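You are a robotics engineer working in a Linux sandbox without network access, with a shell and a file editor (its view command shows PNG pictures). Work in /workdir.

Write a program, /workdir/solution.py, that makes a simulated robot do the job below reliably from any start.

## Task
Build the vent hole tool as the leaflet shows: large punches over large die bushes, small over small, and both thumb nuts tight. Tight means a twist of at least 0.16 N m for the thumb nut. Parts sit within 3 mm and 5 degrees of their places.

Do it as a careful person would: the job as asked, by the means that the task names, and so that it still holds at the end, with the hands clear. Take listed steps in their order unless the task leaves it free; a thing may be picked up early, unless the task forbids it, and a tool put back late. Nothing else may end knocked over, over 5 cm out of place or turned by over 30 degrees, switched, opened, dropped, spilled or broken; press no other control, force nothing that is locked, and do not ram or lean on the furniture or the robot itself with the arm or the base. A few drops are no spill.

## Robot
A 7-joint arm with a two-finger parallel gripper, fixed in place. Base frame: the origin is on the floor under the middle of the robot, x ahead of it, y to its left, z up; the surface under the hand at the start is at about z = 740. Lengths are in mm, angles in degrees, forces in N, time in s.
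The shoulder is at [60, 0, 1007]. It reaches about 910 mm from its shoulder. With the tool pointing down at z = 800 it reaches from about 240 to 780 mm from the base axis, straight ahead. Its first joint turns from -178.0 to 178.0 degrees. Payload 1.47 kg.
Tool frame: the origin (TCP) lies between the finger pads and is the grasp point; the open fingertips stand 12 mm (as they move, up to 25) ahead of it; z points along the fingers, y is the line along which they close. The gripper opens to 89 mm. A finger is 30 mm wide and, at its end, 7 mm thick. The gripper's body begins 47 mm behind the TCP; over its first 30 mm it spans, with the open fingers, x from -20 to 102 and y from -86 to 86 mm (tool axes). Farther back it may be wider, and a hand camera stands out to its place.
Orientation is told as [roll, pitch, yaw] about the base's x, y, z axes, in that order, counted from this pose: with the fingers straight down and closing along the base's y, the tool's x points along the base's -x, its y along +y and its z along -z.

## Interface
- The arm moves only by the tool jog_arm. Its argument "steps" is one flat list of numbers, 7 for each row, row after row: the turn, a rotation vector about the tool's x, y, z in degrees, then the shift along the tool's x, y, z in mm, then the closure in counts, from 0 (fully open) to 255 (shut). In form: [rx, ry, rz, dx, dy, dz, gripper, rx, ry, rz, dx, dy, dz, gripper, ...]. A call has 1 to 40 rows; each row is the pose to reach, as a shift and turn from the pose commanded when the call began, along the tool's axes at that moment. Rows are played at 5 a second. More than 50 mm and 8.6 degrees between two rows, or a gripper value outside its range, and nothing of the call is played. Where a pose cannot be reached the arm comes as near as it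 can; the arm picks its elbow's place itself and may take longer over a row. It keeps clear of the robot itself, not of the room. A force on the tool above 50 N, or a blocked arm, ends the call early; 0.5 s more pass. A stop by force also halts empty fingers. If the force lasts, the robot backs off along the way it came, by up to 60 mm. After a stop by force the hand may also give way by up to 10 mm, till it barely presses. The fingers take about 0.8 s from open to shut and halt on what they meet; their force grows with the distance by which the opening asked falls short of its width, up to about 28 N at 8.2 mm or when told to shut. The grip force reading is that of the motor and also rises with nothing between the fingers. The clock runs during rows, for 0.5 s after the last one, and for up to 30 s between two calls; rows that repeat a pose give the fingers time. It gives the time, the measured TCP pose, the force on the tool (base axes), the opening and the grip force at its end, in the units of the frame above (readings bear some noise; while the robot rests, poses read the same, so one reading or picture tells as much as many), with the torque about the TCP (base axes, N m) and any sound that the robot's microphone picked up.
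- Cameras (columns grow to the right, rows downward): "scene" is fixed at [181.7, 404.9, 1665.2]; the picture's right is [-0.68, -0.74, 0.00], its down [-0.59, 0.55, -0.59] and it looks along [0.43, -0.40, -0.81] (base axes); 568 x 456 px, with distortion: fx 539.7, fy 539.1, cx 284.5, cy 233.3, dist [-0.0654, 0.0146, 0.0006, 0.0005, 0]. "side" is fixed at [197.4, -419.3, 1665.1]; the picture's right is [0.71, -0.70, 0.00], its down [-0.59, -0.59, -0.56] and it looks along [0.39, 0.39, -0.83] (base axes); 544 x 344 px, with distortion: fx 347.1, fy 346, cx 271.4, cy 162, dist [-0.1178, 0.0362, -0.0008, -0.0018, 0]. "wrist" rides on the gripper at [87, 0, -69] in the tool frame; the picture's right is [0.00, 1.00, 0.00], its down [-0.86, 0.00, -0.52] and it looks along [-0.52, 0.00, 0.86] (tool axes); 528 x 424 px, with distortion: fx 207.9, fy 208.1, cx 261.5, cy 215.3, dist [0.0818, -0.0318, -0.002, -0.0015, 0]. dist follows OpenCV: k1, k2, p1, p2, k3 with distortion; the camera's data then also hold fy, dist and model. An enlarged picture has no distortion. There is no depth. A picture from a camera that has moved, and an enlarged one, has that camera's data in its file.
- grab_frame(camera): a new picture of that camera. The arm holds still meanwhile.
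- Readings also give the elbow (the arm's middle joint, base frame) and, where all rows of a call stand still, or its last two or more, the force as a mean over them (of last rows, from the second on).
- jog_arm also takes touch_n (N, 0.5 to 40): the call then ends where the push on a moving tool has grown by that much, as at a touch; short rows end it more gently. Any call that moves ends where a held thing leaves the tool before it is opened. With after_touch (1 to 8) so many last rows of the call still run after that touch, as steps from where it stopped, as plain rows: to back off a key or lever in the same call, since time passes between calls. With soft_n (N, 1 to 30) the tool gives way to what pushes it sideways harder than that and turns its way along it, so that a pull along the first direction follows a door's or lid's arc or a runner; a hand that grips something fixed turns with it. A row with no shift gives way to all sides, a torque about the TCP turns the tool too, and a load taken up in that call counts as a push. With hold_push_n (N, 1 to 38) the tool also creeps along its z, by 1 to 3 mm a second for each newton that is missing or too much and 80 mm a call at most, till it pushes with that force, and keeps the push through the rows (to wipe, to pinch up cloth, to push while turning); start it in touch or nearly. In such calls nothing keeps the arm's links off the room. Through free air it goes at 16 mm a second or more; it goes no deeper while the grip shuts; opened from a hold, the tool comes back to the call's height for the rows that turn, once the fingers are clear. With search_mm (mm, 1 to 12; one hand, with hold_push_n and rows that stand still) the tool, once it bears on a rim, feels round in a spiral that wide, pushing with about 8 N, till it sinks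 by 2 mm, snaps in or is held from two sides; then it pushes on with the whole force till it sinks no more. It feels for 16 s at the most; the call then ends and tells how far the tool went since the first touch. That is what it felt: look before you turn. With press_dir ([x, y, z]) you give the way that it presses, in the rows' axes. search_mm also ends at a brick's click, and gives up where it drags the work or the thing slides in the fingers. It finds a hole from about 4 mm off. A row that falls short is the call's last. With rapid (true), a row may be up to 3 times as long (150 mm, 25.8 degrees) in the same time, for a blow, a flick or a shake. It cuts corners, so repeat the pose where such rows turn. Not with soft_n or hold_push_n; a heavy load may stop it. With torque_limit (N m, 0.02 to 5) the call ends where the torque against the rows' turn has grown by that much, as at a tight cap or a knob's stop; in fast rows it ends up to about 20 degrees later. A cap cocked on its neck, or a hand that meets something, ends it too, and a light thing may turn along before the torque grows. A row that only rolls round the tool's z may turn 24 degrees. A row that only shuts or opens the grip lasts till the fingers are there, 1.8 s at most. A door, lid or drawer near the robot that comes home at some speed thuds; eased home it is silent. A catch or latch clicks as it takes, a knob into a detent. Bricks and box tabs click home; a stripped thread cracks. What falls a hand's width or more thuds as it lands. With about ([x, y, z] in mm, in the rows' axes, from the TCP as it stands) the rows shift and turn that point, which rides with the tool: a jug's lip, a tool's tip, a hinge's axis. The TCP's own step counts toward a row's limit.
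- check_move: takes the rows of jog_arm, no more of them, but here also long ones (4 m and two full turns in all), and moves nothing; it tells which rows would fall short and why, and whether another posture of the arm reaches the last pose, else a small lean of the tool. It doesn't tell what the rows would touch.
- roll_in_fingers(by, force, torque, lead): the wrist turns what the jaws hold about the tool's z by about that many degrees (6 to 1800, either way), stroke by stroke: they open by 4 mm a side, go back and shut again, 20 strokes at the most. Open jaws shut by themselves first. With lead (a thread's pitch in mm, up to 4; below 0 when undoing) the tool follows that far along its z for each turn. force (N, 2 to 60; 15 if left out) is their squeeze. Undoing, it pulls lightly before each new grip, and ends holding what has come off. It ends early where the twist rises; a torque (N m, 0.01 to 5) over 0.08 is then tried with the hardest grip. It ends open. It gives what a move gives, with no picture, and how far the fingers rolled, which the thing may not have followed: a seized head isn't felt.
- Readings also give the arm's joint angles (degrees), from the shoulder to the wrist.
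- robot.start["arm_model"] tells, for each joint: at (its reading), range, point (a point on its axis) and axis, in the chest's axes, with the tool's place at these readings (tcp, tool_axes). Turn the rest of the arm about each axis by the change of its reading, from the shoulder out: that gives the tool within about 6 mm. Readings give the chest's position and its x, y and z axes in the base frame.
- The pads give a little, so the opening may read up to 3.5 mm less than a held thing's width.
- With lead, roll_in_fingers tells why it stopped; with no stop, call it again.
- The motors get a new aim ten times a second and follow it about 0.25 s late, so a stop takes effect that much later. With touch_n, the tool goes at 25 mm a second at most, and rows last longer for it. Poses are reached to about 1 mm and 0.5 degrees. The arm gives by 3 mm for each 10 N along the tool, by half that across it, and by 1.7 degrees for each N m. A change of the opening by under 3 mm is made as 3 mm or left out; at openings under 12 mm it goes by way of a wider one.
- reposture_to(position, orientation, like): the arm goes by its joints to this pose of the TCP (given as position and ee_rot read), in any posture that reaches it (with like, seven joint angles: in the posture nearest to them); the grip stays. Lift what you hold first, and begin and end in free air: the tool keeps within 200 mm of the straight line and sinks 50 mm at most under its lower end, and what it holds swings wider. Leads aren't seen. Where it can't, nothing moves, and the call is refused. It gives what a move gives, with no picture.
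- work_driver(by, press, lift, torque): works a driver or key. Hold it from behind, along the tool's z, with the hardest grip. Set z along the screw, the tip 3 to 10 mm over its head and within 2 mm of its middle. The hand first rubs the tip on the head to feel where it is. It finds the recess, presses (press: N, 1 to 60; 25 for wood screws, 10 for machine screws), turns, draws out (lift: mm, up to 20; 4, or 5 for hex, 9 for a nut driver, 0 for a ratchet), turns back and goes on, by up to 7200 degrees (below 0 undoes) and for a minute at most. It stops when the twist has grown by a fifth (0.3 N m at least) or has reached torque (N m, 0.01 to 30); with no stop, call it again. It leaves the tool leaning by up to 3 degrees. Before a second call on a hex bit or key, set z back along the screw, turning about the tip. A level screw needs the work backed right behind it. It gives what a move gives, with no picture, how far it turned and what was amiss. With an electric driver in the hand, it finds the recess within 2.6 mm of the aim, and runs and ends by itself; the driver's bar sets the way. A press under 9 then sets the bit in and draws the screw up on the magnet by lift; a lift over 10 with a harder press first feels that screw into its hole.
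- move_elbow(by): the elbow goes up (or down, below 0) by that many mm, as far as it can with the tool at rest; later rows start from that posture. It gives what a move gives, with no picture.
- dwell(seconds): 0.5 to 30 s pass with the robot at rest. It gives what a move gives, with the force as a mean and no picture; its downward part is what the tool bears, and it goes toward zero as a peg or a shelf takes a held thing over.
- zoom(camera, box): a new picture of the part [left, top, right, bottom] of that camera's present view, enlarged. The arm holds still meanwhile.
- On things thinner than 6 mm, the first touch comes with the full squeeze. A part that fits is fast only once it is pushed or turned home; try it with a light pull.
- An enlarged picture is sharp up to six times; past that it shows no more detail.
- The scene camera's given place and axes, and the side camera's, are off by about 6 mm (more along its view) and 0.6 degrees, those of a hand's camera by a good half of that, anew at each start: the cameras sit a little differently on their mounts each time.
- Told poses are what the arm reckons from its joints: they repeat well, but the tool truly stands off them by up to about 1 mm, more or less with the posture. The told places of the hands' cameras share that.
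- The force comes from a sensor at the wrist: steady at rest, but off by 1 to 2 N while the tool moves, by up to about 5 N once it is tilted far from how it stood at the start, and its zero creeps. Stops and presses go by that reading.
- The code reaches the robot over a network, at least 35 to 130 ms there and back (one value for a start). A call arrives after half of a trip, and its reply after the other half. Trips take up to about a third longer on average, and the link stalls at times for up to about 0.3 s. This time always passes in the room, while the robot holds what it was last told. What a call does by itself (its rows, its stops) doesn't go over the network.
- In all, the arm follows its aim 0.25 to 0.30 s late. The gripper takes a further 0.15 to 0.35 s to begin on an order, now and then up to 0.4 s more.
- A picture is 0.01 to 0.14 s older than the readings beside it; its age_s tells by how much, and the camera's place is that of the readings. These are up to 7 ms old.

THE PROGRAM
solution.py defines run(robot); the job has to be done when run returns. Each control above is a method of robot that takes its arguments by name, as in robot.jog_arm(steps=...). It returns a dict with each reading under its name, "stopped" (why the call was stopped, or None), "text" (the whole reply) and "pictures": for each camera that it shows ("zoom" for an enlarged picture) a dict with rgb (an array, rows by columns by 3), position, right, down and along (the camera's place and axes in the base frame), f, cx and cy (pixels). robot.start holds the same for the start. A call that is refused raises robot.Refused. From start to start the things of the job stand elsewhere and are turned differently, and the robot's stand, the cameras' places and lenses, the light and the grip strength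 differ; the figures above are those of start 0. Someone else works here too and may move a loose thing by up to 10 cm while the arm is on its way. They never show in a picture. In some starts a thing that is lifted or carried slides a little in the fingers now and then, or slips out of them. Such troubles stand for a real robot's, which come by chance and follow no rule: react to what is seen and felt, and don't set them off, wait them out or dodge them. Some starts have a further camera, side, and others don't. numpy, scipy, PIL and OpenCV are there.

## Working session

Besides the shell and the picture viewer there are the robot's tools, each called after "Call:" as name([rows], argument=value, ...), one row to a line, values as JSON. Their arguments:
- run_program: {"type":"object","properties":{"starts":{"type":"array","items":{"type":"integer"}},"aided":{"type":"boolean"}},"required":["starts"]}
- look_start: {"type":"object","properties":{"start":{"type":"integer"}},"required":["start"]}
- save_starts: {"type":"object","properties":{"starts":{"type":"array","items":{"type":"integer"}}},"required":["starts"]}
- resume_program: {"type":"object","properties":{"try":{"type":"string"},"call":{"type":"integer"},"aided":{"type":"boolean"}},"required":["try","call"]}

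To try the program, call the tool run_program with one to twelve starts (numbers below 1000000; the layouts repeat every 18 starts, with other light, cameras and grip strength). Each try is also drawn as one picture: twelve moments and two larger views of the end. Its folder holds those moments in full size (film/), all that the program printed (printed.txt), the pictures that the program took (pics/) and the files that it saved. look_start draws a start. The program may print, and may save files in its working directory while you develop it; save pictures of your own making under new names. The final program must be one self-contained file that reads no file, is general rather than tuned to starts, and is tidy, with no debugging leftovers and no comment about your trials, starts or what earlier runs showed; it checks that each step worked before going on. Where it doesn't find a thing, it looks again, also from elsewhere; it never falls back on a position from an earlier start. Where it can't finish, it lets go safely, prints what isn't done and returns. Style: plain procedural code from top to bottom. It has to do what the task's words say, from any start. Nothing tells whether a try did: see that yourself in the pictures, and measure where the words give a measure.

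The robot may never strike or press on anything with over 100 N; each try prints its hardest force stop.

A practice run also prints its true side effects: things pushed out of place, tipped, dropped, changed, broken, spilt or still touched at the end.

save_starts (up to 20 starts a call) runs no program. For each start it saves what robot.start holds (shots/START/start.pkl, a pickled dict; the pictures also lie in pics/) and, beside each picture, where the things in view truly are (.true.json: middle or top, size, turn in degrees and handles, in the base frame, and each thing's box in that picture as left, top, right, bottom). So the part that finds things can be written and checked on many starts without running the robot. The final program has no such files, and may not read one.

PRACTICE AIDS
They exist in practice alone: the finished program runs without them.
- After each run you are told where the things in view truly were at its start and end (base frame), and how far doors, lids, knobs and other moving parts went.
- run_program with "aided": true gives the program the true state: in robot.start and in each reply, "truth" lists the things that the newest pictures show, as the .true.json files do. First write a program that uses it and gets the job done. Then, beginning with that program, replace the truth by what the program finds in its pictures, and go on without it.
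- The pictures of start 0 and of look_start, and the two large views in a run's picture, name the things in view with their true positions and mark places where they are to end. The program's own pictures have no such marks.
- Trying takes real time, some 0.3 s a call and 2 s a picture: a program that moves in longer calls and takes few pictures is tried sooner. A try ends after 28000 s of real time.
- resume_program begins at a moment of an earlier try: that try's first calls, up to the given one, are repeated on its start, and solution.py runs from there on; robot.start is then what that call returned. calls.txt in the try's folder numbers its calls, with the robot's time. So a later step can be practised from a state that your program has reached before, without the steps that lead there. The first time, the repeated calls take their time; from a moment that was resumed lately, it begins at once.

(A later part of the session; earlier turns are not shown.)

```bash
cd /workdir; for d in runs/008_*; do echo $d; grep -v -E "^(chest|elbow|joint|ee_rot|time)" $d/dbg.txt | grep -v -E "oblong|leaflet" | sed 's/np.float64(\([-0-9]*\.[0-9][0-9]\)[0-9]*)/\1/g' | cut -c1-330; done
```

```text
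runs/008_start1
  36.0 base {'kind': 'base', 'x': 560.66, 'y': -50.32, 'z': 739.83, 'yaw': 89.84, 'lying': False, 'support': 0.66} [ 1.64 -2.06 -4.75 -0.01 -0.1   0.11]
  36.0   single {'kind': 'base', 'x': 560.71, 'y': -50.35, 'z': 739.83, 'yaw': 89.77, 'lying': False, 'support': 0.76} {'kind': 'base', 'x': 560.72, 'y': -50.32, 'z': 739.62, 'yaw': 89.77, 'lying': False, 'support': 0.76}
  36.0   single {'kind': 'base', 'x': 560.70, 'y': -50.27, 'z': 739.83, 'yaw': 89.89, 'lying': False, 'support': 0.70} {'kind': 'base', 'x': 560.70, 'y': -50.30, 'z': 739.66, 'yaw': 89.89, 'lying': False, 'support': 0.70}
  36.0 [('brass spacer', 756, -4), ('large spring sleeve', 541, -341), ('large die bush', 672, -47), ('large spring sleeve', 413, -220), ('small spring sleeve', 487, -278), ('small spring sleeve', 618, -239), ('thumb nut', 425, -278), ('brass spacer', 475, -170), ('thumb nut', 652, -513), ('small die bush', 724, -57), ('buffer r
  53.3 look {'kind': 'large die bush', 'x': 422.62, 'y': 376.96, 'z': 740.0, 'yaw': 0.0, 'lying': False, 'support': 0.83, 'tint': (np.float32(0.038068727), np.float32(-0.05816455)), 'rivals': [('small die bush', 0.54), ('buffer ring', 0.42), ('large punch', 0.3)]}
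  60.1 at grasp [-0.33  0.04 -0.3 ] 30.4
  61.6 time: 61.6
position: [422.3, 377.0, 778.4]
ft_force: [0.1, 0.0, 0.3]
mean force: [0.22, -0.04, 0.22]
wrist_torque: [0.01, 0.01, -0.01]
finger_gap: 22.1
gripper_force: 28.2
  69.0 hover [-0.2   0.07  3.2 ]
  72.4    stop: stopped in row 12: the force on the tool changed by as much as was asked; the commanded pose now lies on the row's line, as far along as the tool got [561.0, -0.1, 788.5] [0.4, 0.6, 0.6] []
  72.4 down [  0.2   -0.03 -11.9 ] stopped in row 12: the force on the tool changed by as much as was asked; the commanded pose now lies on the row's line, as far along as the tool got [0.4, 0.6, 0.6] [-0.08, 0.07, -0.02]
  79.8 look {'kind': 'small die bush', 'x': 568.92, 'y': 384.05, 'z': 740.0, 'yaw': 0.0, 'lying': False, 'support': 0.82, 'tint': (np.float32(0.046091672), np.float32(-0.097484425)), 'rivals': [('large die bush', 0.39), ('small punch', 0.31), ('buffer ring', 0.29)]}
  85.9 at grasp [-0.22  0.14  0.5 ] 23.7
  87.1 time: 87.1
position: [568.8, 384.2, 779.2]
ft_force: [0.1, 0.5, 0.3]
mean force: [-0.01, 0.4, 0.18]
wrist_torque: [-0.05, -0.01, -0.02]
finger_gap: 15.2
gripper_force: 27.5
  94.9 hover [0.07 0.59 2.9 ]
  97.9 down [  0.07  -0.11 -12.1 ] None [-0.2, -1.0, 3.6] [-0.12, 0.06, -0.01]
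runs/008_start4
  35.1 base {'kind': 'base', 'x': 557.98, 'y': -2.14, 'z': 740.76, 'yaw': 90.14, 'lying': False, 'support': 0.37} [-1.17 -0.63 -3.09  0.18  0.22 -0.23]
  35.1   single {'kind': 'base', 'x': 557.97, 'y': -2.15, 'z': 740.76, 'yaw': 90.10, 'lying': False, 'support': 0.28} {'kind': 'base', 'x': 557.97, 'y': -2.24, 'z': 741.07, 'yaw': 90.10, 'lying': False, 'support': 0.28}
  35.1   single {'kind': 'base', 'x': 558.27, 'y': -1.73, 'z': 740.76, 'yaw': 90.07, 'lying': False, 'support': 0.14} {'kind': 'base', 'x': 558.35, 'y': -1.75, 'z': 740.93, 'yaw': 90.05, 'lying': False, 'support': 0.15}
  35.1 [('large spring sleeve', 571, -179), ('small spring sleeve', 696, 58), ('small spring sleeve', 506, -282), ('large die bush', 616, 302), ('brass spacer', 394, -12), ('large spring sleeve', 500, -162), ('brass spacer', 741, 107), ('buffer ring', 613, -77), ('thumb nut', 575, -355), ('buffer ring', 723, 163), ('large punch'
  52.5 look {'kind': 'large die bush', 'x': 635.11, 'y': -13.66, 'z': 740.0, 'yaw': 0.0, 'lying': False, 'support': 0.79, 'tint': (np.float32(0.04056752), np.float32(-0.06007329)), 'rivals': [('small die bush', 0.53), ('buffer ring', 0.35)]}
  59.3 at grasp [-0.41  0.56 -0.2 ] 29.9
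  60.8 time: 60.8
position: [634.7, -13.1, 778.5]
ft_force: [0.4, 0.3, 0.2]
mean force: [0.36, 0.23, 0.04]
wrist_torque: [-0.03, 0.04, 0.0]
finger_gap: 22.0
gripper_force: 28.0
  67.0 hover [0.04 0.56 2.8 ]
  68.8    stop: stopped in row 6: the force on the tool changed by as much as was asked; the commanded pose now lies on the row's line, as far along as the tool got [558.2, 48.7, 800.3] [0.3, 0.1, 0.1] []
  68.8 down [ 0.34  0.36 -0.2 ] stopped in row 6: the force on the tool changed by as much as was asked; the commanded pose now lies on the row's line, as far along as the tool got [0.3, 0.1, 0.1] [-0.01, 0.05, 0.0]
  72.3    stop: stopped in row 3: it sank and bears again, or is held from two sides; the commanded pose is now the measured one [559.6, 47.7, 787.7] [-0.5, 0.2, 0.9] []
  72.3 search [  1.74  -0.64 -12.8 ] time: 72.3
position: [559.6, 47.7, 787.7]
ft_force: [-0.5, 0.2, 0.9]
mean force: [-0.74, 0.16, 6.16]
wrist_torque: [0.04, 0.02, 0.0]
finger_gap: 21.6
gripper_force: 27.5
the tool went since the first touch: [1.2, -1.0, -12.5]
stopped in row 3: it sank and bears again, or is held from two sides; the commanded pose is now the measured one
  79.5 look {'kind': 'small die bush', 'x': 445.96, 'y': 183.24, 'z': 740.0, 'yaw': 0.0, 'lying': False, 'support': 0.80, 'tint': (np.float32(0.048506927), np.float32(-0.032115836)), 'rivals': [('large die bush', 0.28)]}
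  85.0 at grasp [ 1.03 -0.55 -1.1 ] 24.0
  86.2 time: 86.2
position: [446.7, 182.9, 778.6]
ft_force: [0.0, 0.1, 0.2]
mean force: [0.15, 0.09, 0.16]
wrist_torque: [-0.02, 0.02, 0.0]
finger_gap: 16.1
gripper_force: 27.3
  92.9 hover [ 0.7  -0.83  3.1 ]
  94.7    stop: stopped in row 6: the force on the tool changed by as much as was asked; the commanded pose now lies on the row's line, as far along as the tool got [559.6, -51.9, 799.5] [2.3, -1.7, -0.6] []
  94.7 down [ 1.5  -0.83 -1.1 ] stopped in row 6: the force on the tool changed by as much as was asked; the commanded pose now lies on the row's line, as far along as the tool got [2.3, -1.7, -0.6] [-0.05, -0.05, 0.0]
 112.5 search [  1.8   -1.23 -13.3 ] time: 112.5
position: [559.9, -52.3, 787.3]
ft_force: [-2.4, -2.7, 7.2]
mean force: [1.37, -1.86, 7.5]
wrist_torque: [0.0, 0.08, 0.0]
finger_gap: 16.1
gripper_force: 27.9
the tool went since the first touch: [0.0, 0.0, -1.3]
```

```bash
cd /workdir && ls -la . src dev runs && wc -l src/*.py
```

```text
.:
total 84
drwxr-xr-x  8 agent agent  4096 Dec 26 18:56 .
drwxr-xr-x 22 root  root   4096 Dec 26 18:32 ..
-rw-r--r--  1 agent agent   460 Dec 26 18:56 build.py
drwxr-xr-x  3 agent agent  4096 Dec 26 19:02 dev
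-rw-r--r--  1 agent agent   521 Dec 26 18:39 mont.py
drwxr-xr-x  2 agent agent  4096 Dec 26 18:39 pics
drwxr-xr-x 12 agent agent  4096 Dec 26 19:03 runs
drwxr-xr-x 25 agent agent  4096 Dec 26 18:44 shots
-rw-r--r--  1 agent agent 40181 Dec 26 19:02 solution.py
drwxr-xr-x  2 agent agent  4096 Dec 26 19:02 src
drwxr-xr-x  3 agent agent  4096 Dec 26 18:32 start0

dev:
total 92
drwxr-xr-x 3 agent agent  4096 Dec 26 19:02 .
drwxr-xr-x 8 agent agent  4096 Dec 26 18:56 ..
drwxr-xr-x 2 agent agent  4096 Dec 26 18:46 __pycache__
-rw-r--r-- 1 agent agent  3548 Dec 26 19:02 e_ins.py
-rw-r--r-- 1 agent agent   283 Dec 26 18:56 e_survey.py
-rw-r--r-- 1 agent agent   196 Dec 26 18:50 he0.pkl
-rw-r--r-- 1 agent agent  2644 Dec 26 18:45 lib0.py
-rw-r--r-- 1 agent agent  2095 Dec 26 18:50 m1.py
-rw-r--r-- 1 agent agent  2540 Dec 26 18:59 m2.py
-rw-r--r-- 1 agent agent  4794 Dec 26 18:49 meas.py
-rw-r--r-- 1 agent agent   680 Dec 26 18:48 show.py
-rw-r--r-- 1 agent agent 36631 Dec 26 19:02 sol.py
-rw-r--r-- 1 agent agent   620 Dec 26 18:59 t1.py
-rw-r--r-- 1 agent agent  1178 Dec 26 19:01 t2.py

runs:
total 48
drwxr-xr-x 12 agent agent 4096 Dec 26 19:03 .
drwxr-xr-x  8 agent agent 4096 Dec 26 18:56 ..
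drwxr-xr-x  4 agent agent 4096 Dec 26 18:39 002_start0
drwxr-xr-x  4 agent agent 4096 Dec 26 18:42 003_start0
drwxr-xr-x  4 agent agent 4096 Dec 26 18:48 005_start0
drwxr-xr-x  4 agent agent 4096 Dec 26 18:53 006_start0
drwxr-xr-x  4 agent agent 4096 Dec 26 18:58 007_start0
drwxr-xr-x  4 agent agent 4096 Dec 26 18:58 007_start11
drwxr-xr-x  4 agent agent 4096 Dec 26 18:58 007_start15
drwxr-xr-x  4 agent agent 4096 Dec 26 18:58 007_start8
drwxr-xr-x  4 agent agent 4096 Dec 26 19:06 008_start1
drwxr-xr-x  4 agent agent 4096 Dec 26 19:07 008_start4

src:
total 64
drwxr-xr-x 2 agent agent 4096 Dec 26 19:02 .
drwxr-xr-x 8 agent agent 4096 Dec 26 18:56 ..
-rw-r--r-- 1 agent agent  915 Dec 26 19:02 10_head.py
-rw-r--r-- 1 agent agent 1818 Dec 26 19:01 12_parts.py
-rw-r--r-- 1 agent agent 1187 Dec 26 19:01 15_shapes.py
-rw-r--r-- 1 agent agent 5920 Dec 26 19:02 20_motion.py
-rw-r--r-- 1 agent agent 8909 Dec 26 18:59 30_vision.py
-rw-r--r-- 1 agent agent 7849 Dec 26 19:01 35_models.py
-rw-r--r-- 1 agent agent 7195 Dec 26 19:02 40_find.py
-rw-r--r-- 1 agent agent 1401 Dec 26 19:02 50_world.py
-rw-r--r-- 1 agent agent 1437 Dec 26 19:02 60_hand.py
   24 src/10_head.py
   28 src/12_parts.py
   20 src/15_shapes.py
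  156 src/20_motion.py
  176 src/30_vision.py
  183 src/35_models.py
  130 src/40_find.py
   29 src/50_world.py
   36 src/60_hand.py
  782 total
```

```bash
cd /workdir && cat src/10_head.py src/12_parts.py src/15_shapes.py src/20_motion.py
```

```text
"""Builds the vent hole tool of the leaflet with one arm and its wrist camera."""
import cv2
import numpy as np
from scipy.optimize import least_squares
from scipy.spatial.transform import Rotation

import pickle, time, traceback  #DBG
np.set_printoptions(precision=2, suppress=True, linewidth=200)  #DBG
LOG = []  #DBG
def dbg(*a):  #DBG
    with open("dbg.txt", "a") as f: print("%6.1f" % arm.get("reply", {}).get("time", 0), *a, file=f)  #DBG

# Arm and camera. A pose is (point, yaw, tilt): the camera's side of the hand faces along yaw,
# the fingers lean that way by tilt, and the line along which they close stays level.
TABLE = 740.0
SHOULDER = np.array([60.0, 0.0, 1007.0])
FULL_GAP = 88.9
MOUNT_AT = np.array([86.9, 0.0, -69.2])
MOUNT_AXES = Rotation.from_euler("zyx", [90, -31.1, 0], degrees=True).as_matrix()
FINGERS_DOWN = np.diag([-1.0, 1.0, -1.0])
UP = np.array([0.0, 0.0, 1.0])

arm = {}
world = {}

# Round parts: outer radius, bore radius, height, chamfer and colour. A punch is a head on a shank.
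ROUND = {
    "large die bush": dict(r=11.0, bore=6.05, h=22.0, chamfer=1.0, colour="grey"),
    "small die bush": dict(r=8.0, bore=4.05, h=22.0, chamfer=1.0, colour="grey"),
    "brass spacer": dict(r=11.0, bore=6.4, h=14.0, chamfer=0.0, colour="yellow"),
    "large spring sleeve": dict(r=11.0, bore=6.25, h=22.0, chamfer=1.0, colour="yellow"),
    "small spring sleeve": dict(r=8.0, bore=4.25, h=22.0, chamfer=1.0, colour="red"),
    "large punch": dict(r=9.0, bore=0.0, h=41.0, chamfer=0.5, colour="grey", shank=6.0, head=10.0),
    "small punch": dict(r=7.0, bore=0.0, h=41.0, chamfer=0.5, colour="grey", shank=4.0, head=10.0),
    "buffer ring": dict(r=12.0, bore=6.35, h=8.0, chamfer=0.0, colour="grey"),
    "thumb nut": dict(r=15.0, bore=4.05, h=12.0, chamfer=0.0, colour="yellow"),
}

# Oblong things: length, width, height and holes (place along the length, radius, depth below the top).
POST = 84.0
SEATS = ((-50.0, "small"), (-16.0, "large"), (16.0, "small"), (50.0, "large"))
POST_HOLES = [(-POST, 6.7, 0.0), (POST, 6.7, 0.0)]
POCKETS = [(x, 11.1 if size == "large" else 8.1, 0.0) for x, size in SEATS]
OBLONG = {
    "base": dict(l=210.0, w=70.0, h=22.0, holes=POCKETS),
    "rack": dict(l=190.0, w=50.0, h=24.0, holes=[(-69.0, 4.6, 0.0), (-23.0, 6.7, 0.0), (23.0, 4.6, 0.0), (69.0, 6.7, 0.0)]),
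    "punch guide": dict(l=210.0, w=42.0, h=12.0, holes=POST_HOLES + POCKETS + [(x, r - 5.0 if r > 10 else r - 4.0, 2.0)
                                                                            for x, r, _ in POCKETS]),
    "striker bar": dict(l=210.0, w=34.0, h=10.0, holes=POST_HOLES),
}
POST_SHOULDER, POST_TIP = 96.0, 109.0
LEAFLET_WIDTH, LEAFLET_SLANT, LEAFLET_LEAN = 420.0, 297.0, np.radians(30.0)


def tip_ahead(gap):
    """How far the fingertips stand ahead of the TCP at this opening."""
    return float(np.interp(gap, [0, 21, 32, 42, 55, 68, 89], [24.2, 25.0, 24.8, 24.0, 22.2, 19.2, 12.3]))


def hand_boxes(gap):
    """The hand as boxes in the tool frame: fingers, links, palm; then the upper body, camera and bracket."""
    tip, half = tip_ahead(gap), gap / 2.0
    boxes = []
    for x, inner, outer, top, bottom in ((15.5, half, half + 7.0, tip - 40, tip),
                                         (9.0, half, half + 13.0, tip - 45, tip - 7),
                                         (14.0, max(half - 12.0, 0.0), half + 19.0, tip - 62, tip - 38),
                                         (8.0, 20.0, half + 36.0, -75.0, tip - 52),
                                         (8.0, 20.0, 56.0 + 0.35 * gap, -90.0, tip - 64)):
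        boxes += [([-x, inner, top], [x, outer, bottom]), ([-x, -outer, top], [x, -inner, bottom])]
    boxes += [([-23, -51, -85], [23, 51, -47]), ([-57, -52, -250], [40, 52, -80]),
              ([76, -18, -100], [110, 18, -64]), ([35, -12, -128], [90, 12, -84])]
    return [(np.array(low, float), np.array(high, float)) for low, high in boxes]


# ---------------------------------------------------------------- moving the arm

def wrap(angle):
    return (angle + 180.0) % 360.0 - 180.0


def heading(yaw):
    return np.array([np.cos(np.radians(yaw)), np.sin(np.radians(yaw)), 0.0])


def bearing(p):
    return np.degrees(np.arctan2(p[1] - SHOULDER[1], p[0] - SHOULDER[0]))


def radius(p):
    return np.hypot(p[0] - SHOULDER[0], p[1] - SHOULDER[1])


def polar(r, angle, z):
    return np.array([SHOULDER[0], SHOULDER[1], z]) + r * heading(angle)


def at_height(p, z):
    return np.array([p[0], p[1], z], float)


def tool_axes(yaw, tilt=0.0):
    out, c, s = heading(yaw), np.cos(np.radians(tilt)), np.sin(np.radians(tilt))
    return np.column_stack([c * out + s * UP, [out[1], -out[0], 0.0], s * out - c * UP])


def told_pose():
    reply = arm["reply"]
    axes = Rotation.from_euler("xyz", reply["ee_rot"], degrees=True).as_matrix() @ FINGERS_DOWN
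    return np.array(reply["position"], float), axes


def yaw_and_tilt(axes):
    yaw = np.degrees(np.arctan2(axes[0, 1], -axes[1, 1]))
    return yaw, np.degrees(np.arctan2(axes[2, 0], -axes[2, 2]))


def stretch(p, axes):
    """Distance from the shoulder to the wrist for this tool pose; the arm is straight at 648."""
    v = p - 247.0 * axes[:, 2] - SHOULDER
    along = v @ axes[:, 2]
    return np.hypot(along, np.linalg.norm(v - along * axes[:, 2]) - 76.0)


def reachable(p, yaw, tilt=0.0, most=643.0):
    axes = tool_axes(yaw, tilt)
    wrist = p - 247.0 * axes[:, 2]
    return 215.0 < stretch(p, axes) < most and radius(wrist) > 230.0 and abs(wrap(yaw - bearing(wrist))) < 165.0


def counts(gap):
    return float(np.clip(255.0 * (1.0 - gap / FULL_GAP), 0, 255))


def take_reply(reply):
    arm["reply"] = reply
    return reply


def play(robot, poses, **options):
    """Runs through (point, axes) poses. Returns why the robot stopped, or None."""
    for first in range(0, len(poses), 40):
        chunk = poses[first:first + 40]
        p0, axes0 = arm["aim"]
        rows = []
        for p, axes in chunk:
            turn = Rotation.from_matrix(axes0.T @ axes).as_rotvec(degrees=True)
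            rows += [*turn, *(axes0.T @ (p - p0)), arm["grip"]]
        reply = take_reply(robot.jog_arm(steps=[round(float(v), 3) for v in rows], **options))
        arm["aim"] = chunk[-1]
        short = "out of reach" in reply["text"]
        if reply["stopped"] or short:
            dbg("   stop:", reply["stopped"], reply["position"], reply["ft_force"], [l for l in reply["text"].split("\n") if "out of reach" in l])  #DBG
            arm["aim"] = told_pose()
            return reply["stopped"] or "out of reach"
    return None


def path_to(p, yaw, tilt, step):
    """Rows along a straight line, eased at both ends; the hand never turns through the wrist's end stop."""
    p0, axes0 = arm["aim"]
    yaw0, tilt0 = yaw_and_tilt(axes0)
    turn = wrap(bearing(p) - bearing(p0)) + wrap(yaw - bearing(p)) - wrap(yaw0 - bearing(p0))
    n = int(np.ceil(max(np.linalg.norm(p - p0) / step, np.hypot(turn, tilt - tilt0) / 7.8, 1)))
    parts = np.ones(n) if n == 1 else np.r_[0.5, np.ones(n - 1), 0.4, 0.1]
    return [(p0 + s * (p - p0), tool_axes(yaw0 + s * turn, tilt0 + s * (tilt - tilt0)))
            for s in np.cumsum(parts) / parts.sum()]


def move(robot, p, yaw, tilt=0.0, step=45.0, **options):
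    return play(robot, path_to(np.array(p, float), yaw, tilt, step), **options)


def reposture(robot, p, yaw, tilt=0.0):
    """Goes to a pose in free air with the elbow upright."""
    axes = tool_axes(yaw, tilt)
    angles = Rotation.from_matrix(axes @ FINGERS_DOWN).as_euler("xyz", degrees=True)
    like = [bearing(p), 15.0, 0.0, 105.0, 0.0, 60.0, wrap(bearing(p) - yaw)]
    take_reply(robot.reposture_to(position=[float(v) for v in p], orientation=[float(v) for v in angles],
                                  like=[float(v) for v in like]))
    arm["aim"] = (np.array(p, float), axes)


def hold_still(robot, rows=2, **options):
    return play(robot, [arm["aim"]] * rows, **options)


def set_gap(robot, gap):
    arm["grip"] = counts(gap)
    return hold_still(robot, 1)


def rise_to(robot, z, step=45.0):
    p, axes = arm["aim"]
    return move(robot, at_height(p, z), *yaw_and_tilt(axes), step=step) if p[2] < z - 1 else None


def lower_to(robot, z, step, **options):
    """Straight down in even steps."""
    p, axes = arm["aim"]
    count = max(int(np.ceil((p[2] - z) / step)), 1)
    return play(robot, [(at_height(p, h), axes) for h in np.linspace(p[2], z, count + 1)[1:]], **options)


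# ---------------------------------------------------------------- taking pictures

def take_view(robot, target, zoom):
    """An enlarged wrist picture about a point, with the tool's pose at that moment."""
    p, axes = told_pose()
    lens = robot.start["pictures"]["wrist"]
    height, width = lens["rgb"].shape[:2]
    ray = MOUNT_AXES.T @ (axes.T @ (target - p) - MOUNT_AT)
    xy = ray[:2] / ray[2]
    r2 = min(xy @ xy, 2.0)
    centre = np.array([lens["cx"], lens["cy"]]) + lens["f"] * xy * (1 + lens["dist"][0] * r2 + lens["dist"][1] * r2 * r2)
    half = np.array([width, height]) / (2.0 * zoom)
    centre = np.clip(centre, half, np.array([width, height]) - half)
    box = [int(round(v)) for v in (*(centre - half), *(centre + half))]
    picture = robot.zoom(camera="wrist", box=box)["pictures"]["zoom"]
    view = {"rgb": picture["rgb"], "f": picture["f"], "centre": np.array([picture["cx"], picture["cy"]]),
            "tool": (p, axes), "gap": arm["reply"]["finger_gap"]}
    LOG.append(dict(view, time=arm["reply"]["time"], joints=arm["reply"]["joint angles"], tag=arm.get("tag"), target=np.array(target)))  #DBG
    return view


def pose_to_view(target, yaw, tilt, distance):
    """The TCP's place from which the wrist camera looks straight at a point."""
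    axes = tool_axes(yaw, tilt)
    return target - axes @ (MOUNT_AT + distance * MOUNT_AXES[:, 2])
```

```bash
cd /workdir && cat src/30_vision.py src/35_models.py
```

```text
# ---------------------------------------------------------------- edges in pictures

def camera_of(view, mount=None):
    """Place and axes of the camera; mount is the measured shift and turn of it on its bracket."""
    mount = arm["mount"] if mount is None else mount
    p, axes = view["tool"]
    nominal = axes @ MOUNT_AXES
    return p + axes @ MOUNT_AT + nominal @ mount[:3], nominal @ cv2.Rodrigues(np.radians(mount[3:]))[0]


def project(view, points, mount=None):
    eye, axes = camera_of(view, mount)
    q = (points - eye) @ axes
    return q[..., :2] / np.maximum(q[..., 2:], 1.0) * view["f"] + view["centre"]


def sample(image, uv):
    flat = np.clip(uv.reshape(-1, 2), -1e4, 1e4).astype(np.float32)
    padded = np.resize(flat, (-(-len(flat) // 256), 256, 2))
    values = cv2.remap(image, padded, None, cv2.INTER_LINEAR, borderMode=cv2.BORDER_CONSTANT)
    return values.reshape(-1, *image.shape[2:])[:len(flat)].reshape(uv.shape[:-1] + image.shape[2:])


def open_area(view):
    """1 where the picture isn't covered by the hand itself."""
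    if "open" not in view:
        mask = np.zeros(view["rgb"].shape[:2], np.uint8)
        p, axes = view["tool"]
        for low, high in hand_boxes(view["gap"])[:-3]:
            corners = np.array(np.meshgrid(*zip(low - 1.5, high + 1.5))).reshape(3, -1).T
            corners[:, 2] = np.maximum(corners[:, 2], -75.0)
            hull = cv2.convexHull(np.clip(project(view, p + corners @ axes.T), -2e4, 2e4).astype(np.int32))
            cv2.fillConvexPoly(mask, hull, 1)
        mask[:3], mask[-3:], mask[:, :3], mask[:, -3:] = 1, 1, 1, 1
        view["open"] = 1.0 - mask.astype(np.float32)
    return view["open"]


def smooth(view):
    if "smooth" not in view:
        view["smooth"] = cv2.GaussianBlur(view["rgb"].astype(np.float32), (0, 0), 0.8)
    return view["smooth"]


def edge_field(image):
    """Edge strength, 0 to 1 and the same in light and shade, times (cos, sin) of twice the edge's angle."""
    gx, gy = cv2.Sobel(image, -1, 1, 0) / 8, cv2.Sobel(image, -1, 0, 1) / 8
    field = np.dstack([(gx * gx - gy * gy).sum(2), 2 * (gx * gy).sum(2)])
    field /= ((cv2.GaussianBlur(image.mean(2), (0, 0), 2.0) + 20.0) ** 2)[..., None]
    return field / (np.linalg.norm(field, axis=2, keepdims=True) + 0.06 ** 2)


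def edge_match(view, points, tangents):
    """How well the picture's edges lie along the given model edges, and which of these are in sight."""
    if "edges" not in view:
        view["edges"] = edge_field(smooth(view))
    uv = project(view, points)
    step = project(view, points + 0.2 * tangents) - uv
    a, b = step[..., 0], step[..., 1]
    field, seen = sample(view["edges"], uv), sample(open_area(view), uv)
    return seen * (field[..., 0] * (b * b - a * a) - field[..., 1] * 2 * a * b) / (a * a + b * b + 1e-12), seen


def nearest_edges(view, points, tangents, reach, mount):
    """For each model point: the picture's edge next to it, the edge's normal and a weight."""
    uv = project(view, points, mount)
    step = project(view, points + 0.2 * tangents, mount) - uv
    normal = step[:, ::-1] * [-1, 1] / (np.linalg.norm(step, axis=1, keepdims=True) + 1e-9)
    offsets = np.arange(-np.ceil(reach) - 1, np.ceil(reach) + 1.1, 0.5)
    profile = sample(smooth(view), uv[:, None] + offsets[None, :, None] * normal[:, None])
    slope = np.linalg.norm(profile[:, 2:] - profile[:, :-2], axis=2) / (profile.mean((1, 2))[:, None] + 15.0)
    left, middle, right, offsets = slope[:, :-2], slope[:, 1:-1], slope[:, 2:], offsets[2:-2]
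    merit = np.minimum(middle, 0.2) * ((middle >= left) & (middle >= right)) * np.exp(-(offsets / reach) ** 2)
    pick = (np.arange(len(uv)), merit.argmax(1))
    left, middle, right = left[pick], middle[pick], right[pick]
    found = offsets[pick[1]] + np.clip(0.25 * (left - right) / np.minimum(left - 2 * middle + right, -1e-6), -0.5, 0.5)
    edge = uv + found[:, None] * normal
    seen = np.minimum(sample(open_area(view), uv - reach * normal), sample(open_area(view), uv + reach * normal)) > 0.99
    return edge, normal, np.clip((middle - 0.025) / 0.1, 0, 1) * seen * (merit[pick] > 0)


def fit_edges(views, outline, place, start, reaches, calibrate=False):
    """Adjusts the values that place a model until its outline lies on the pictures' edges.

    outline(eye) gives the model's edges as seen from a point in its own frame, place(values) gives
    its origin and axes, reaches tell how far (mm) edges are sought in each round.
    """
    values, n = np.array(start, float), len(start)
    for reach in reaches:
        origin, axes = place(values)
        pairs = []
        for view in views:
            eye = camera_of(view)[0]
            points, tangents = outline((eye - origin) @ axes)
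            scale = view["f"] / np.linalg.norm(eye - origin)
            edge, normal, weight = nearest_edges(view, origin + points @ axes.T, tangents @ axes.T,
                                                 max(reach * scale, 1.5), None)
            keep = weight > 0
            pairs.append((view, points[keep], edge[keep], normal[keep] * (weight[keep] / scale ** 0.5)[:, None]))
        if sum(len(pair[1]) for pair in pairs) < 12:
            break

        def misfit(x):
            origin, axes = place(x[:n])
            mount = x[n:] if calibrate else None
            terms = [((project(view, origin + points @ axes.T, mount) - edge) * normal).sum(1)
                     for view, points, edge, normal in pairs]
            return np.concatenate(terms + [0.02 * (x - first)])

        first = np.r_[values, arm["mount"]] if calibrate else values
        x = least_squares(misfit, first, loss="cauchy", f_scale=max(0.4 * reach, 0.2), max_nfev=6).x
        values = x[:n]
        if calibrate:
            arm["mount"] = x[n:]
    return values


def support(views, outline, origin, axes):
    """The share of a placed model's outline that the pictures bear out; -1 if none shows it."""
    total, count = 0.0, 0.0
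    for view in views:
        points, tangents = outline((camera_of(view)[0] - origin) @ axes)
        match, seen = edge_match(view, origin + points @ axes.T, tangents @ axes.T)
        if seen.mean() > 0.3:
            total, count = total + match.sum(), count + seen.sum()
    return total / count if count else -1.0


def views_of(views, p):
    return [view for view in views if sample(open_area(view), project(view, p[None]))[0] > 0.5]


# ---------------------------------------------------------------- searching a level plane

def plane_edges(views, z, corner, shape, cell):
    """The mean edge field of the pictures on the plane at height z; rows run along x, columns along y."""
    total, weight = np.zeros(shape + (2,), np.float32), np.zeros(shape, np.float32)
    for view in views:
        eye, axes = camera_of(view)
        lens = np.array([[view["f"], 0, view["centre"][0]], [0, view["f"], view["centre"][1]], [0, 0, 1]])
        warp = lens @ axes.T @ np.column_stack([[0, cell, 0], [cell, 0, 0], at_height(corner, z) - eye])
        flags = cv2.INTER_LINEAR | cv2.WARP_INVERSE_MAP
        seen = cv2.erode(cv2.warpPerspective(open_area(view), warp, shape[::-1], flags=flags), np.ones((5, 5)))
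        seen *= warp[2, 0] * np.arange(shape[1]) + warp[2, 1] * np.arange(shape[0])[:, None] + warp[2, 2] > 20
        x, y, w, h = cv2.boundingRect((seen > 0).astype(np.uint8))
        if w and h:
            blur = 0.4 * cell * view["f"] / abs(eye[2] - z)
            source = cv2.GaussianBlur(smooth(view), (0, 0), blur) if blur > 0.7 else smooth(view)
            flat = cv2.warpPerspective(source, warp @ [[1, 0, x], [0, 1, y], [0, 0, 1]], (w, h), flags=flags)
            total[y:y + h, x:x + w] += edge_field(flat) * seen[y:y + h, x:x + w, None]
            weight += seen
    return total / np.maximum(weight, 1.0)[..., None]


def plane_match(field, points, tangents, cell):
    """The match of a flat outline with a plane's edge field, for every place of the outline's origin."""
    half = int(np.abs(points[:, :2]).max() / cell) + 3
    kernel = np.zeros((2 * half + 1, 2 * half + 1, 2), np.float32)
    a, b = tangents[:, 1], tangents[:, 0]
    low = np.floor(points[:, :2] / cell).astype(int)
    part = points[:, :2] / cell - low
    for i, j in ((0, 0), (0, 1), (1, 0), (1, 1)):
        share = np.abs(1 - i - part[:, 0]) * np.abs(1 - j - part[:, 1]) / len(points)
        np.add.at(kernel, (low[:, 0] + half + i, low[:, 1] + half + j), np.c_[b * b - a * a, -2 * a * b] * share[:, None])
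    return sum(cv2.filter2D(field[..., k], -1, kernel[..., k], borderType=cv2.BORDER_CONSTANT) for k in (0, 1))


def peaks(score, count, apart):
    score, found = score.copy(), []
    for _ in range(count):
        i, j = np.unravel_index(score.argmax(), score.shape)
        found.append((i, j, score[i, j]))
        score[max(i - apart, 0):i + apart + 1, max(j - apart, 0):j + apart + 1] = -1
    return found


# ---------------------------------------------------------------- outlines of the things

def ring(x, r, z, count=None):
    angle = np.linspace(0, 2 * np.pi, count or int(16 + 3 * r), endpoint=False)
    c, s = np.cos(angle), np.sin(angle)
    return np.c_[x + r * c, r * s, np.full(len(c), z)], np.c_[-s, c, 0 * c]


def segment(a, b, spacing=2.0):
    a, b = np.array(a, float), np.array(b, float)
    length = np.linalg.norm(b - a)
    count = max(int(length / spacing), 2)
    return a + np.outer((np.arange(count) + 0.5) / count, b - a), np.tile((b - a) / length, (count, 1))


def flanks(x, r, low, high, eye, spacing=2.0):
    """The two contour lines of an upright cylinder."""
    toward = np.arctan2(eye[1], eye[0] - x)
    spread = np.arccos(min(r / max(np.hypot(eye[0] - x, eye[1]), 1e-6), 1.0))
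    feet = [(x + r * np.cos(a), r * np.sin(a)) for a in (toward - spread, toward + spread)]
    return [segment((*foot, low), (*foot, high), spacing) for foot in feet]


def joined(pieces):
    return np.vstack([p for p, _ in pieces]), np.vstack([t for _, t in pieces])


def round_outline(kind, eye):
    shape = ROUND[kind]
    r, h, chamfer = shape["r"], shape["h"], shape["chamfer"]
    neck = h - shape.get("head", h)
    pieces = []
    for radius_, low, high in [(r, neck, h)] + ([(shape["shank"], 0.0, neck)] if neck else []):
        sight = eye - [0, 0, (low + high) / 2]
        side_on = np.hypot(*sight[:2]) / np.linalg.norm(sight)
        if side_on * (high - low) > 2.5 and np.hypot(*sight[:2]) > 2 * radius_:
            pieces += flanks(0.0, radius_, low + chamfer, high - chamfer, eye, 1.5 / side_on)
        for z, outward in ((low, -1.0), (high, 1.0)):
            if z == neck and radius_ < r:
                continue
            if outward * (eye[2] - z) > 0:
                points, tangents = ring(0.0, radius_, z - outward * chamfer)
                pieces.append((points, tangents))
                if chamfer >= 1.0:
                    pieces.append(ring(0.0, radius_ - chamfer, z, 24))
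                if shape["bore"]:
                    pieces.append(ring(0.0, shape["bore"], z, 48))
            else:
                points, tangents = ring(0.0, radius_, z - outward * chamfer / 2)
                facing = ((eye - points)[:, :2] * points[:, :2]).sum(1) / radius_ > 0.12 * np.linalg.norm(sight)
                pieces.append((points[facing], tangents[facing]))
    points, tangents = joined(pieces)
    if neck and eye[2] > neck:
        crossing = points + (eye - points) * ((neck - points[:, 2]) / (eye[2] - points[:, 2]))[:, None]
        shown = (points[:, 2] >= neck) | (np.hypot(crossing[:, 0], crossing[:, 1]) > r + 0.5)
        points, tangents = points[shown], tangents[shown]
    return points, tangents


def oblong_top(kind):
    shape = OBLONG[kind]
    x, y, h = shape["l"] / 2, shape["w"] / 2, shape["h"]
    corners = [(-x, -y, h), (x, -y, h), (x, y, h), (-x, y, h)]
    sides = [segment(corners[k - 1], corners[k], 4.0 if k % 2 else 1.5) for k in range(4)]
    return joined(sides + [ring(at, r, h - depth) for at, r, depth in shape["holes"]])


def base_outline(eye):
    pieces = [oblong_top("base")]
    for x in (-POST, POST):
        pieces += flanks(x, 5.95, 40.0, POST_SHOULDER - 2, eye, 3.0) + [ring(x, 3.0, POST_TIP)]
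        pieces += flanks(x, 3.95, POST_SHOULDER + 3, POST_TIP - 2, eye)
    return joined(pieces)


def leaflet_outline():
    """The sheet's lower edge and sides, and the upright lines that frame its lowest drawings."""
    def on_sheet(x, s):
        return x, -s * np.sin(LEAFLET_LEAN), 2.0 + s * np.cos(LEAFLET_LEAN)
    half = LEAFLET_WIDTH / 2
    return joined([segment(on_sheet(-half, 0), on_sheet(half, 0), 8.0)]
                  + [segment(on_sheet(x, 3), on_sheet(x, 90), 3.0) for x in (-half, half)])


def outline_of(kind):
    if kind in ROUND:
        return lambda eye: round_outline(kind, eye)
    if kind == "base":
        return base_outline
    fixed = leaflet_outline() if kind == "leaflet" else oblong_top(kind)
    return lambda eye: fixed


def yawed(yaw):
    return np.column_stack([heading(yaw), heading(yaw + 90), UP])


def pose_on_table(kind, x, y, yaw=0.0, lying=False, z=TABLE):
    """Origin (middle of the foot) and axes of a thing. A lying round part points its top along yaw."""
    if not lying:
        return np.array([x, y, z]), yawed(yaw)
    shape = ROUND[kind]
    foot = shape.get("shank", shape["r"])
    rise = np.arctan2(shape["r"] - foot, shape["h"] - shape.get("head", 0.0))
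    axis = np.cos(rise) * heading(yaw) + np.sin(rise) * UP
    across = heading(yaw + 90)
    origin = np.array([x, y, z + foot * np.cos(rise)]) - shape["h"] / 2 * np.cos(rise) * heading(yaw)
    return origin, np.column_stack([np.cross(across, axis), across, axis])


def pose_of(thing):
    return pose_on_table(thing["kind"], thing["x"], thing["y"], thing["yaw"], thing["lying"], thing["z"])


def spot(thing):
    return np.array([thing["x"], thing["y"], thing["z"]])


def height_of(thing):
    if thing["kind"] in ROUND:
        return 2 * ROUND[thing["kind"]]["r"] if thing["lying"] else ROUND[thing["kind"]]["h"]
    return OBLONG[thing["kind"]]["h"] if thing["kind"] in OBLONG else 0.0


def top_of(thing):
    return spot(thing) + height_of(thing) * UP


def new_thing(kind, x, y, yaw=0.0, lying=False, z=TABLE):
    return {"kind": kind, "x": float(x), "y": float(y), "z": z, "yaw": float(yaw), "lying": lying, "support": 0.0}


def refine(views, thing, reaches, calibrate=False, free_height=False):
    """Fits a thing's place to the pictures and notes how well they bear it out."""
    names = ["x", "y"] + ["yaw"] * (thing["lying"] or thing["kind"] not in ROUND) + ["z"] * free_height
    outline = outline_of(thing["kind"])
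    values = fit_edges(views, outline, lambda v: pose_of({**thing, **dict(zip(names, v))}),
                       [thing[name] for name in names], reaches, calibrate)
    thing.update(zip(names, values))
    thing["support"] = support(views, outline, *pose_of(thing))
    return thing


def solids_of(thing):
    """A thing as boxes and cylinders: (origin, axes, half sizes, is a cylinder about its z)."""
    origin, axes = pose_of(thing)
    kind = thing["kind"]

    def solid(centre, half, is_round=False, turn=np.eye(3)):
        return origin + axes @ np.array(centre, float), axes @ turn, np.array(half, float), is_round

    if kind in ROUND:
        shape = ROUND[kind]
        return [solid((0, 0, shape["h"] / 2), (shape["r"], shape["r"], shape["h"] / 2), True)]
    if kind == "leaflet":
        back, high = LEAFLET_SLANT * np.sin(LEAFLET_LEAN), LEAFLET_SLANT * np.cos(LEAFLET_LEAN)
        half = (LEAFLET_WIDTH / 2 + 3, 5, LEAFLET_SLANT / 2 + 3)
        return [solid((0, -back / 2, high / 2), half, turn=Rotation.from_rotvec([LEAFLET_LEAN, 0, 0]).as_matrix()),
                solid((0, -back, high / 4), (LEAFLET_WIDTH / 2 + 3, back / 2, high / 4))]
    shape = OBLONG[kind]
    solids = [solid((0, 0, shape["h"] / 2), (shape["l"] / 2, shape["w"] / 2, shape["h"] / 2))]
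    if kind == "base":
        solids.append(solid((0, 0, 4.5), (123, 12, 4.5)))
        solids += [solid((x, 0, POST_TIP / 2), (6, 6, POST_TIP / 2), True) for x in (-POST, POST)]
    return solids


def distance_to(solid, points):
    """Signed distance of points from a solid."""
    origin, axes, half, is_round = solid
    q = np.abs((points - origin) @ axes)
    if is_round:
        excess = np.stack([np.hypot(q[..., 0], q[..., 1]) - half[0], q[..., 2] - half[2]], -1)
    else:
        excess = q - half
    return np.linalg.norm(np.maximum(excess, 0), axis=-1) + np.minimum(excess.max(-1), 0)


def distance_from(things, points):
    gaps = [distance_to(solid, points) for thing in things for solid in solids_of(thing)]
    return np.min(gaps, axis=0) if gaps else np.full(points.shape[:-1], 1e3)
```

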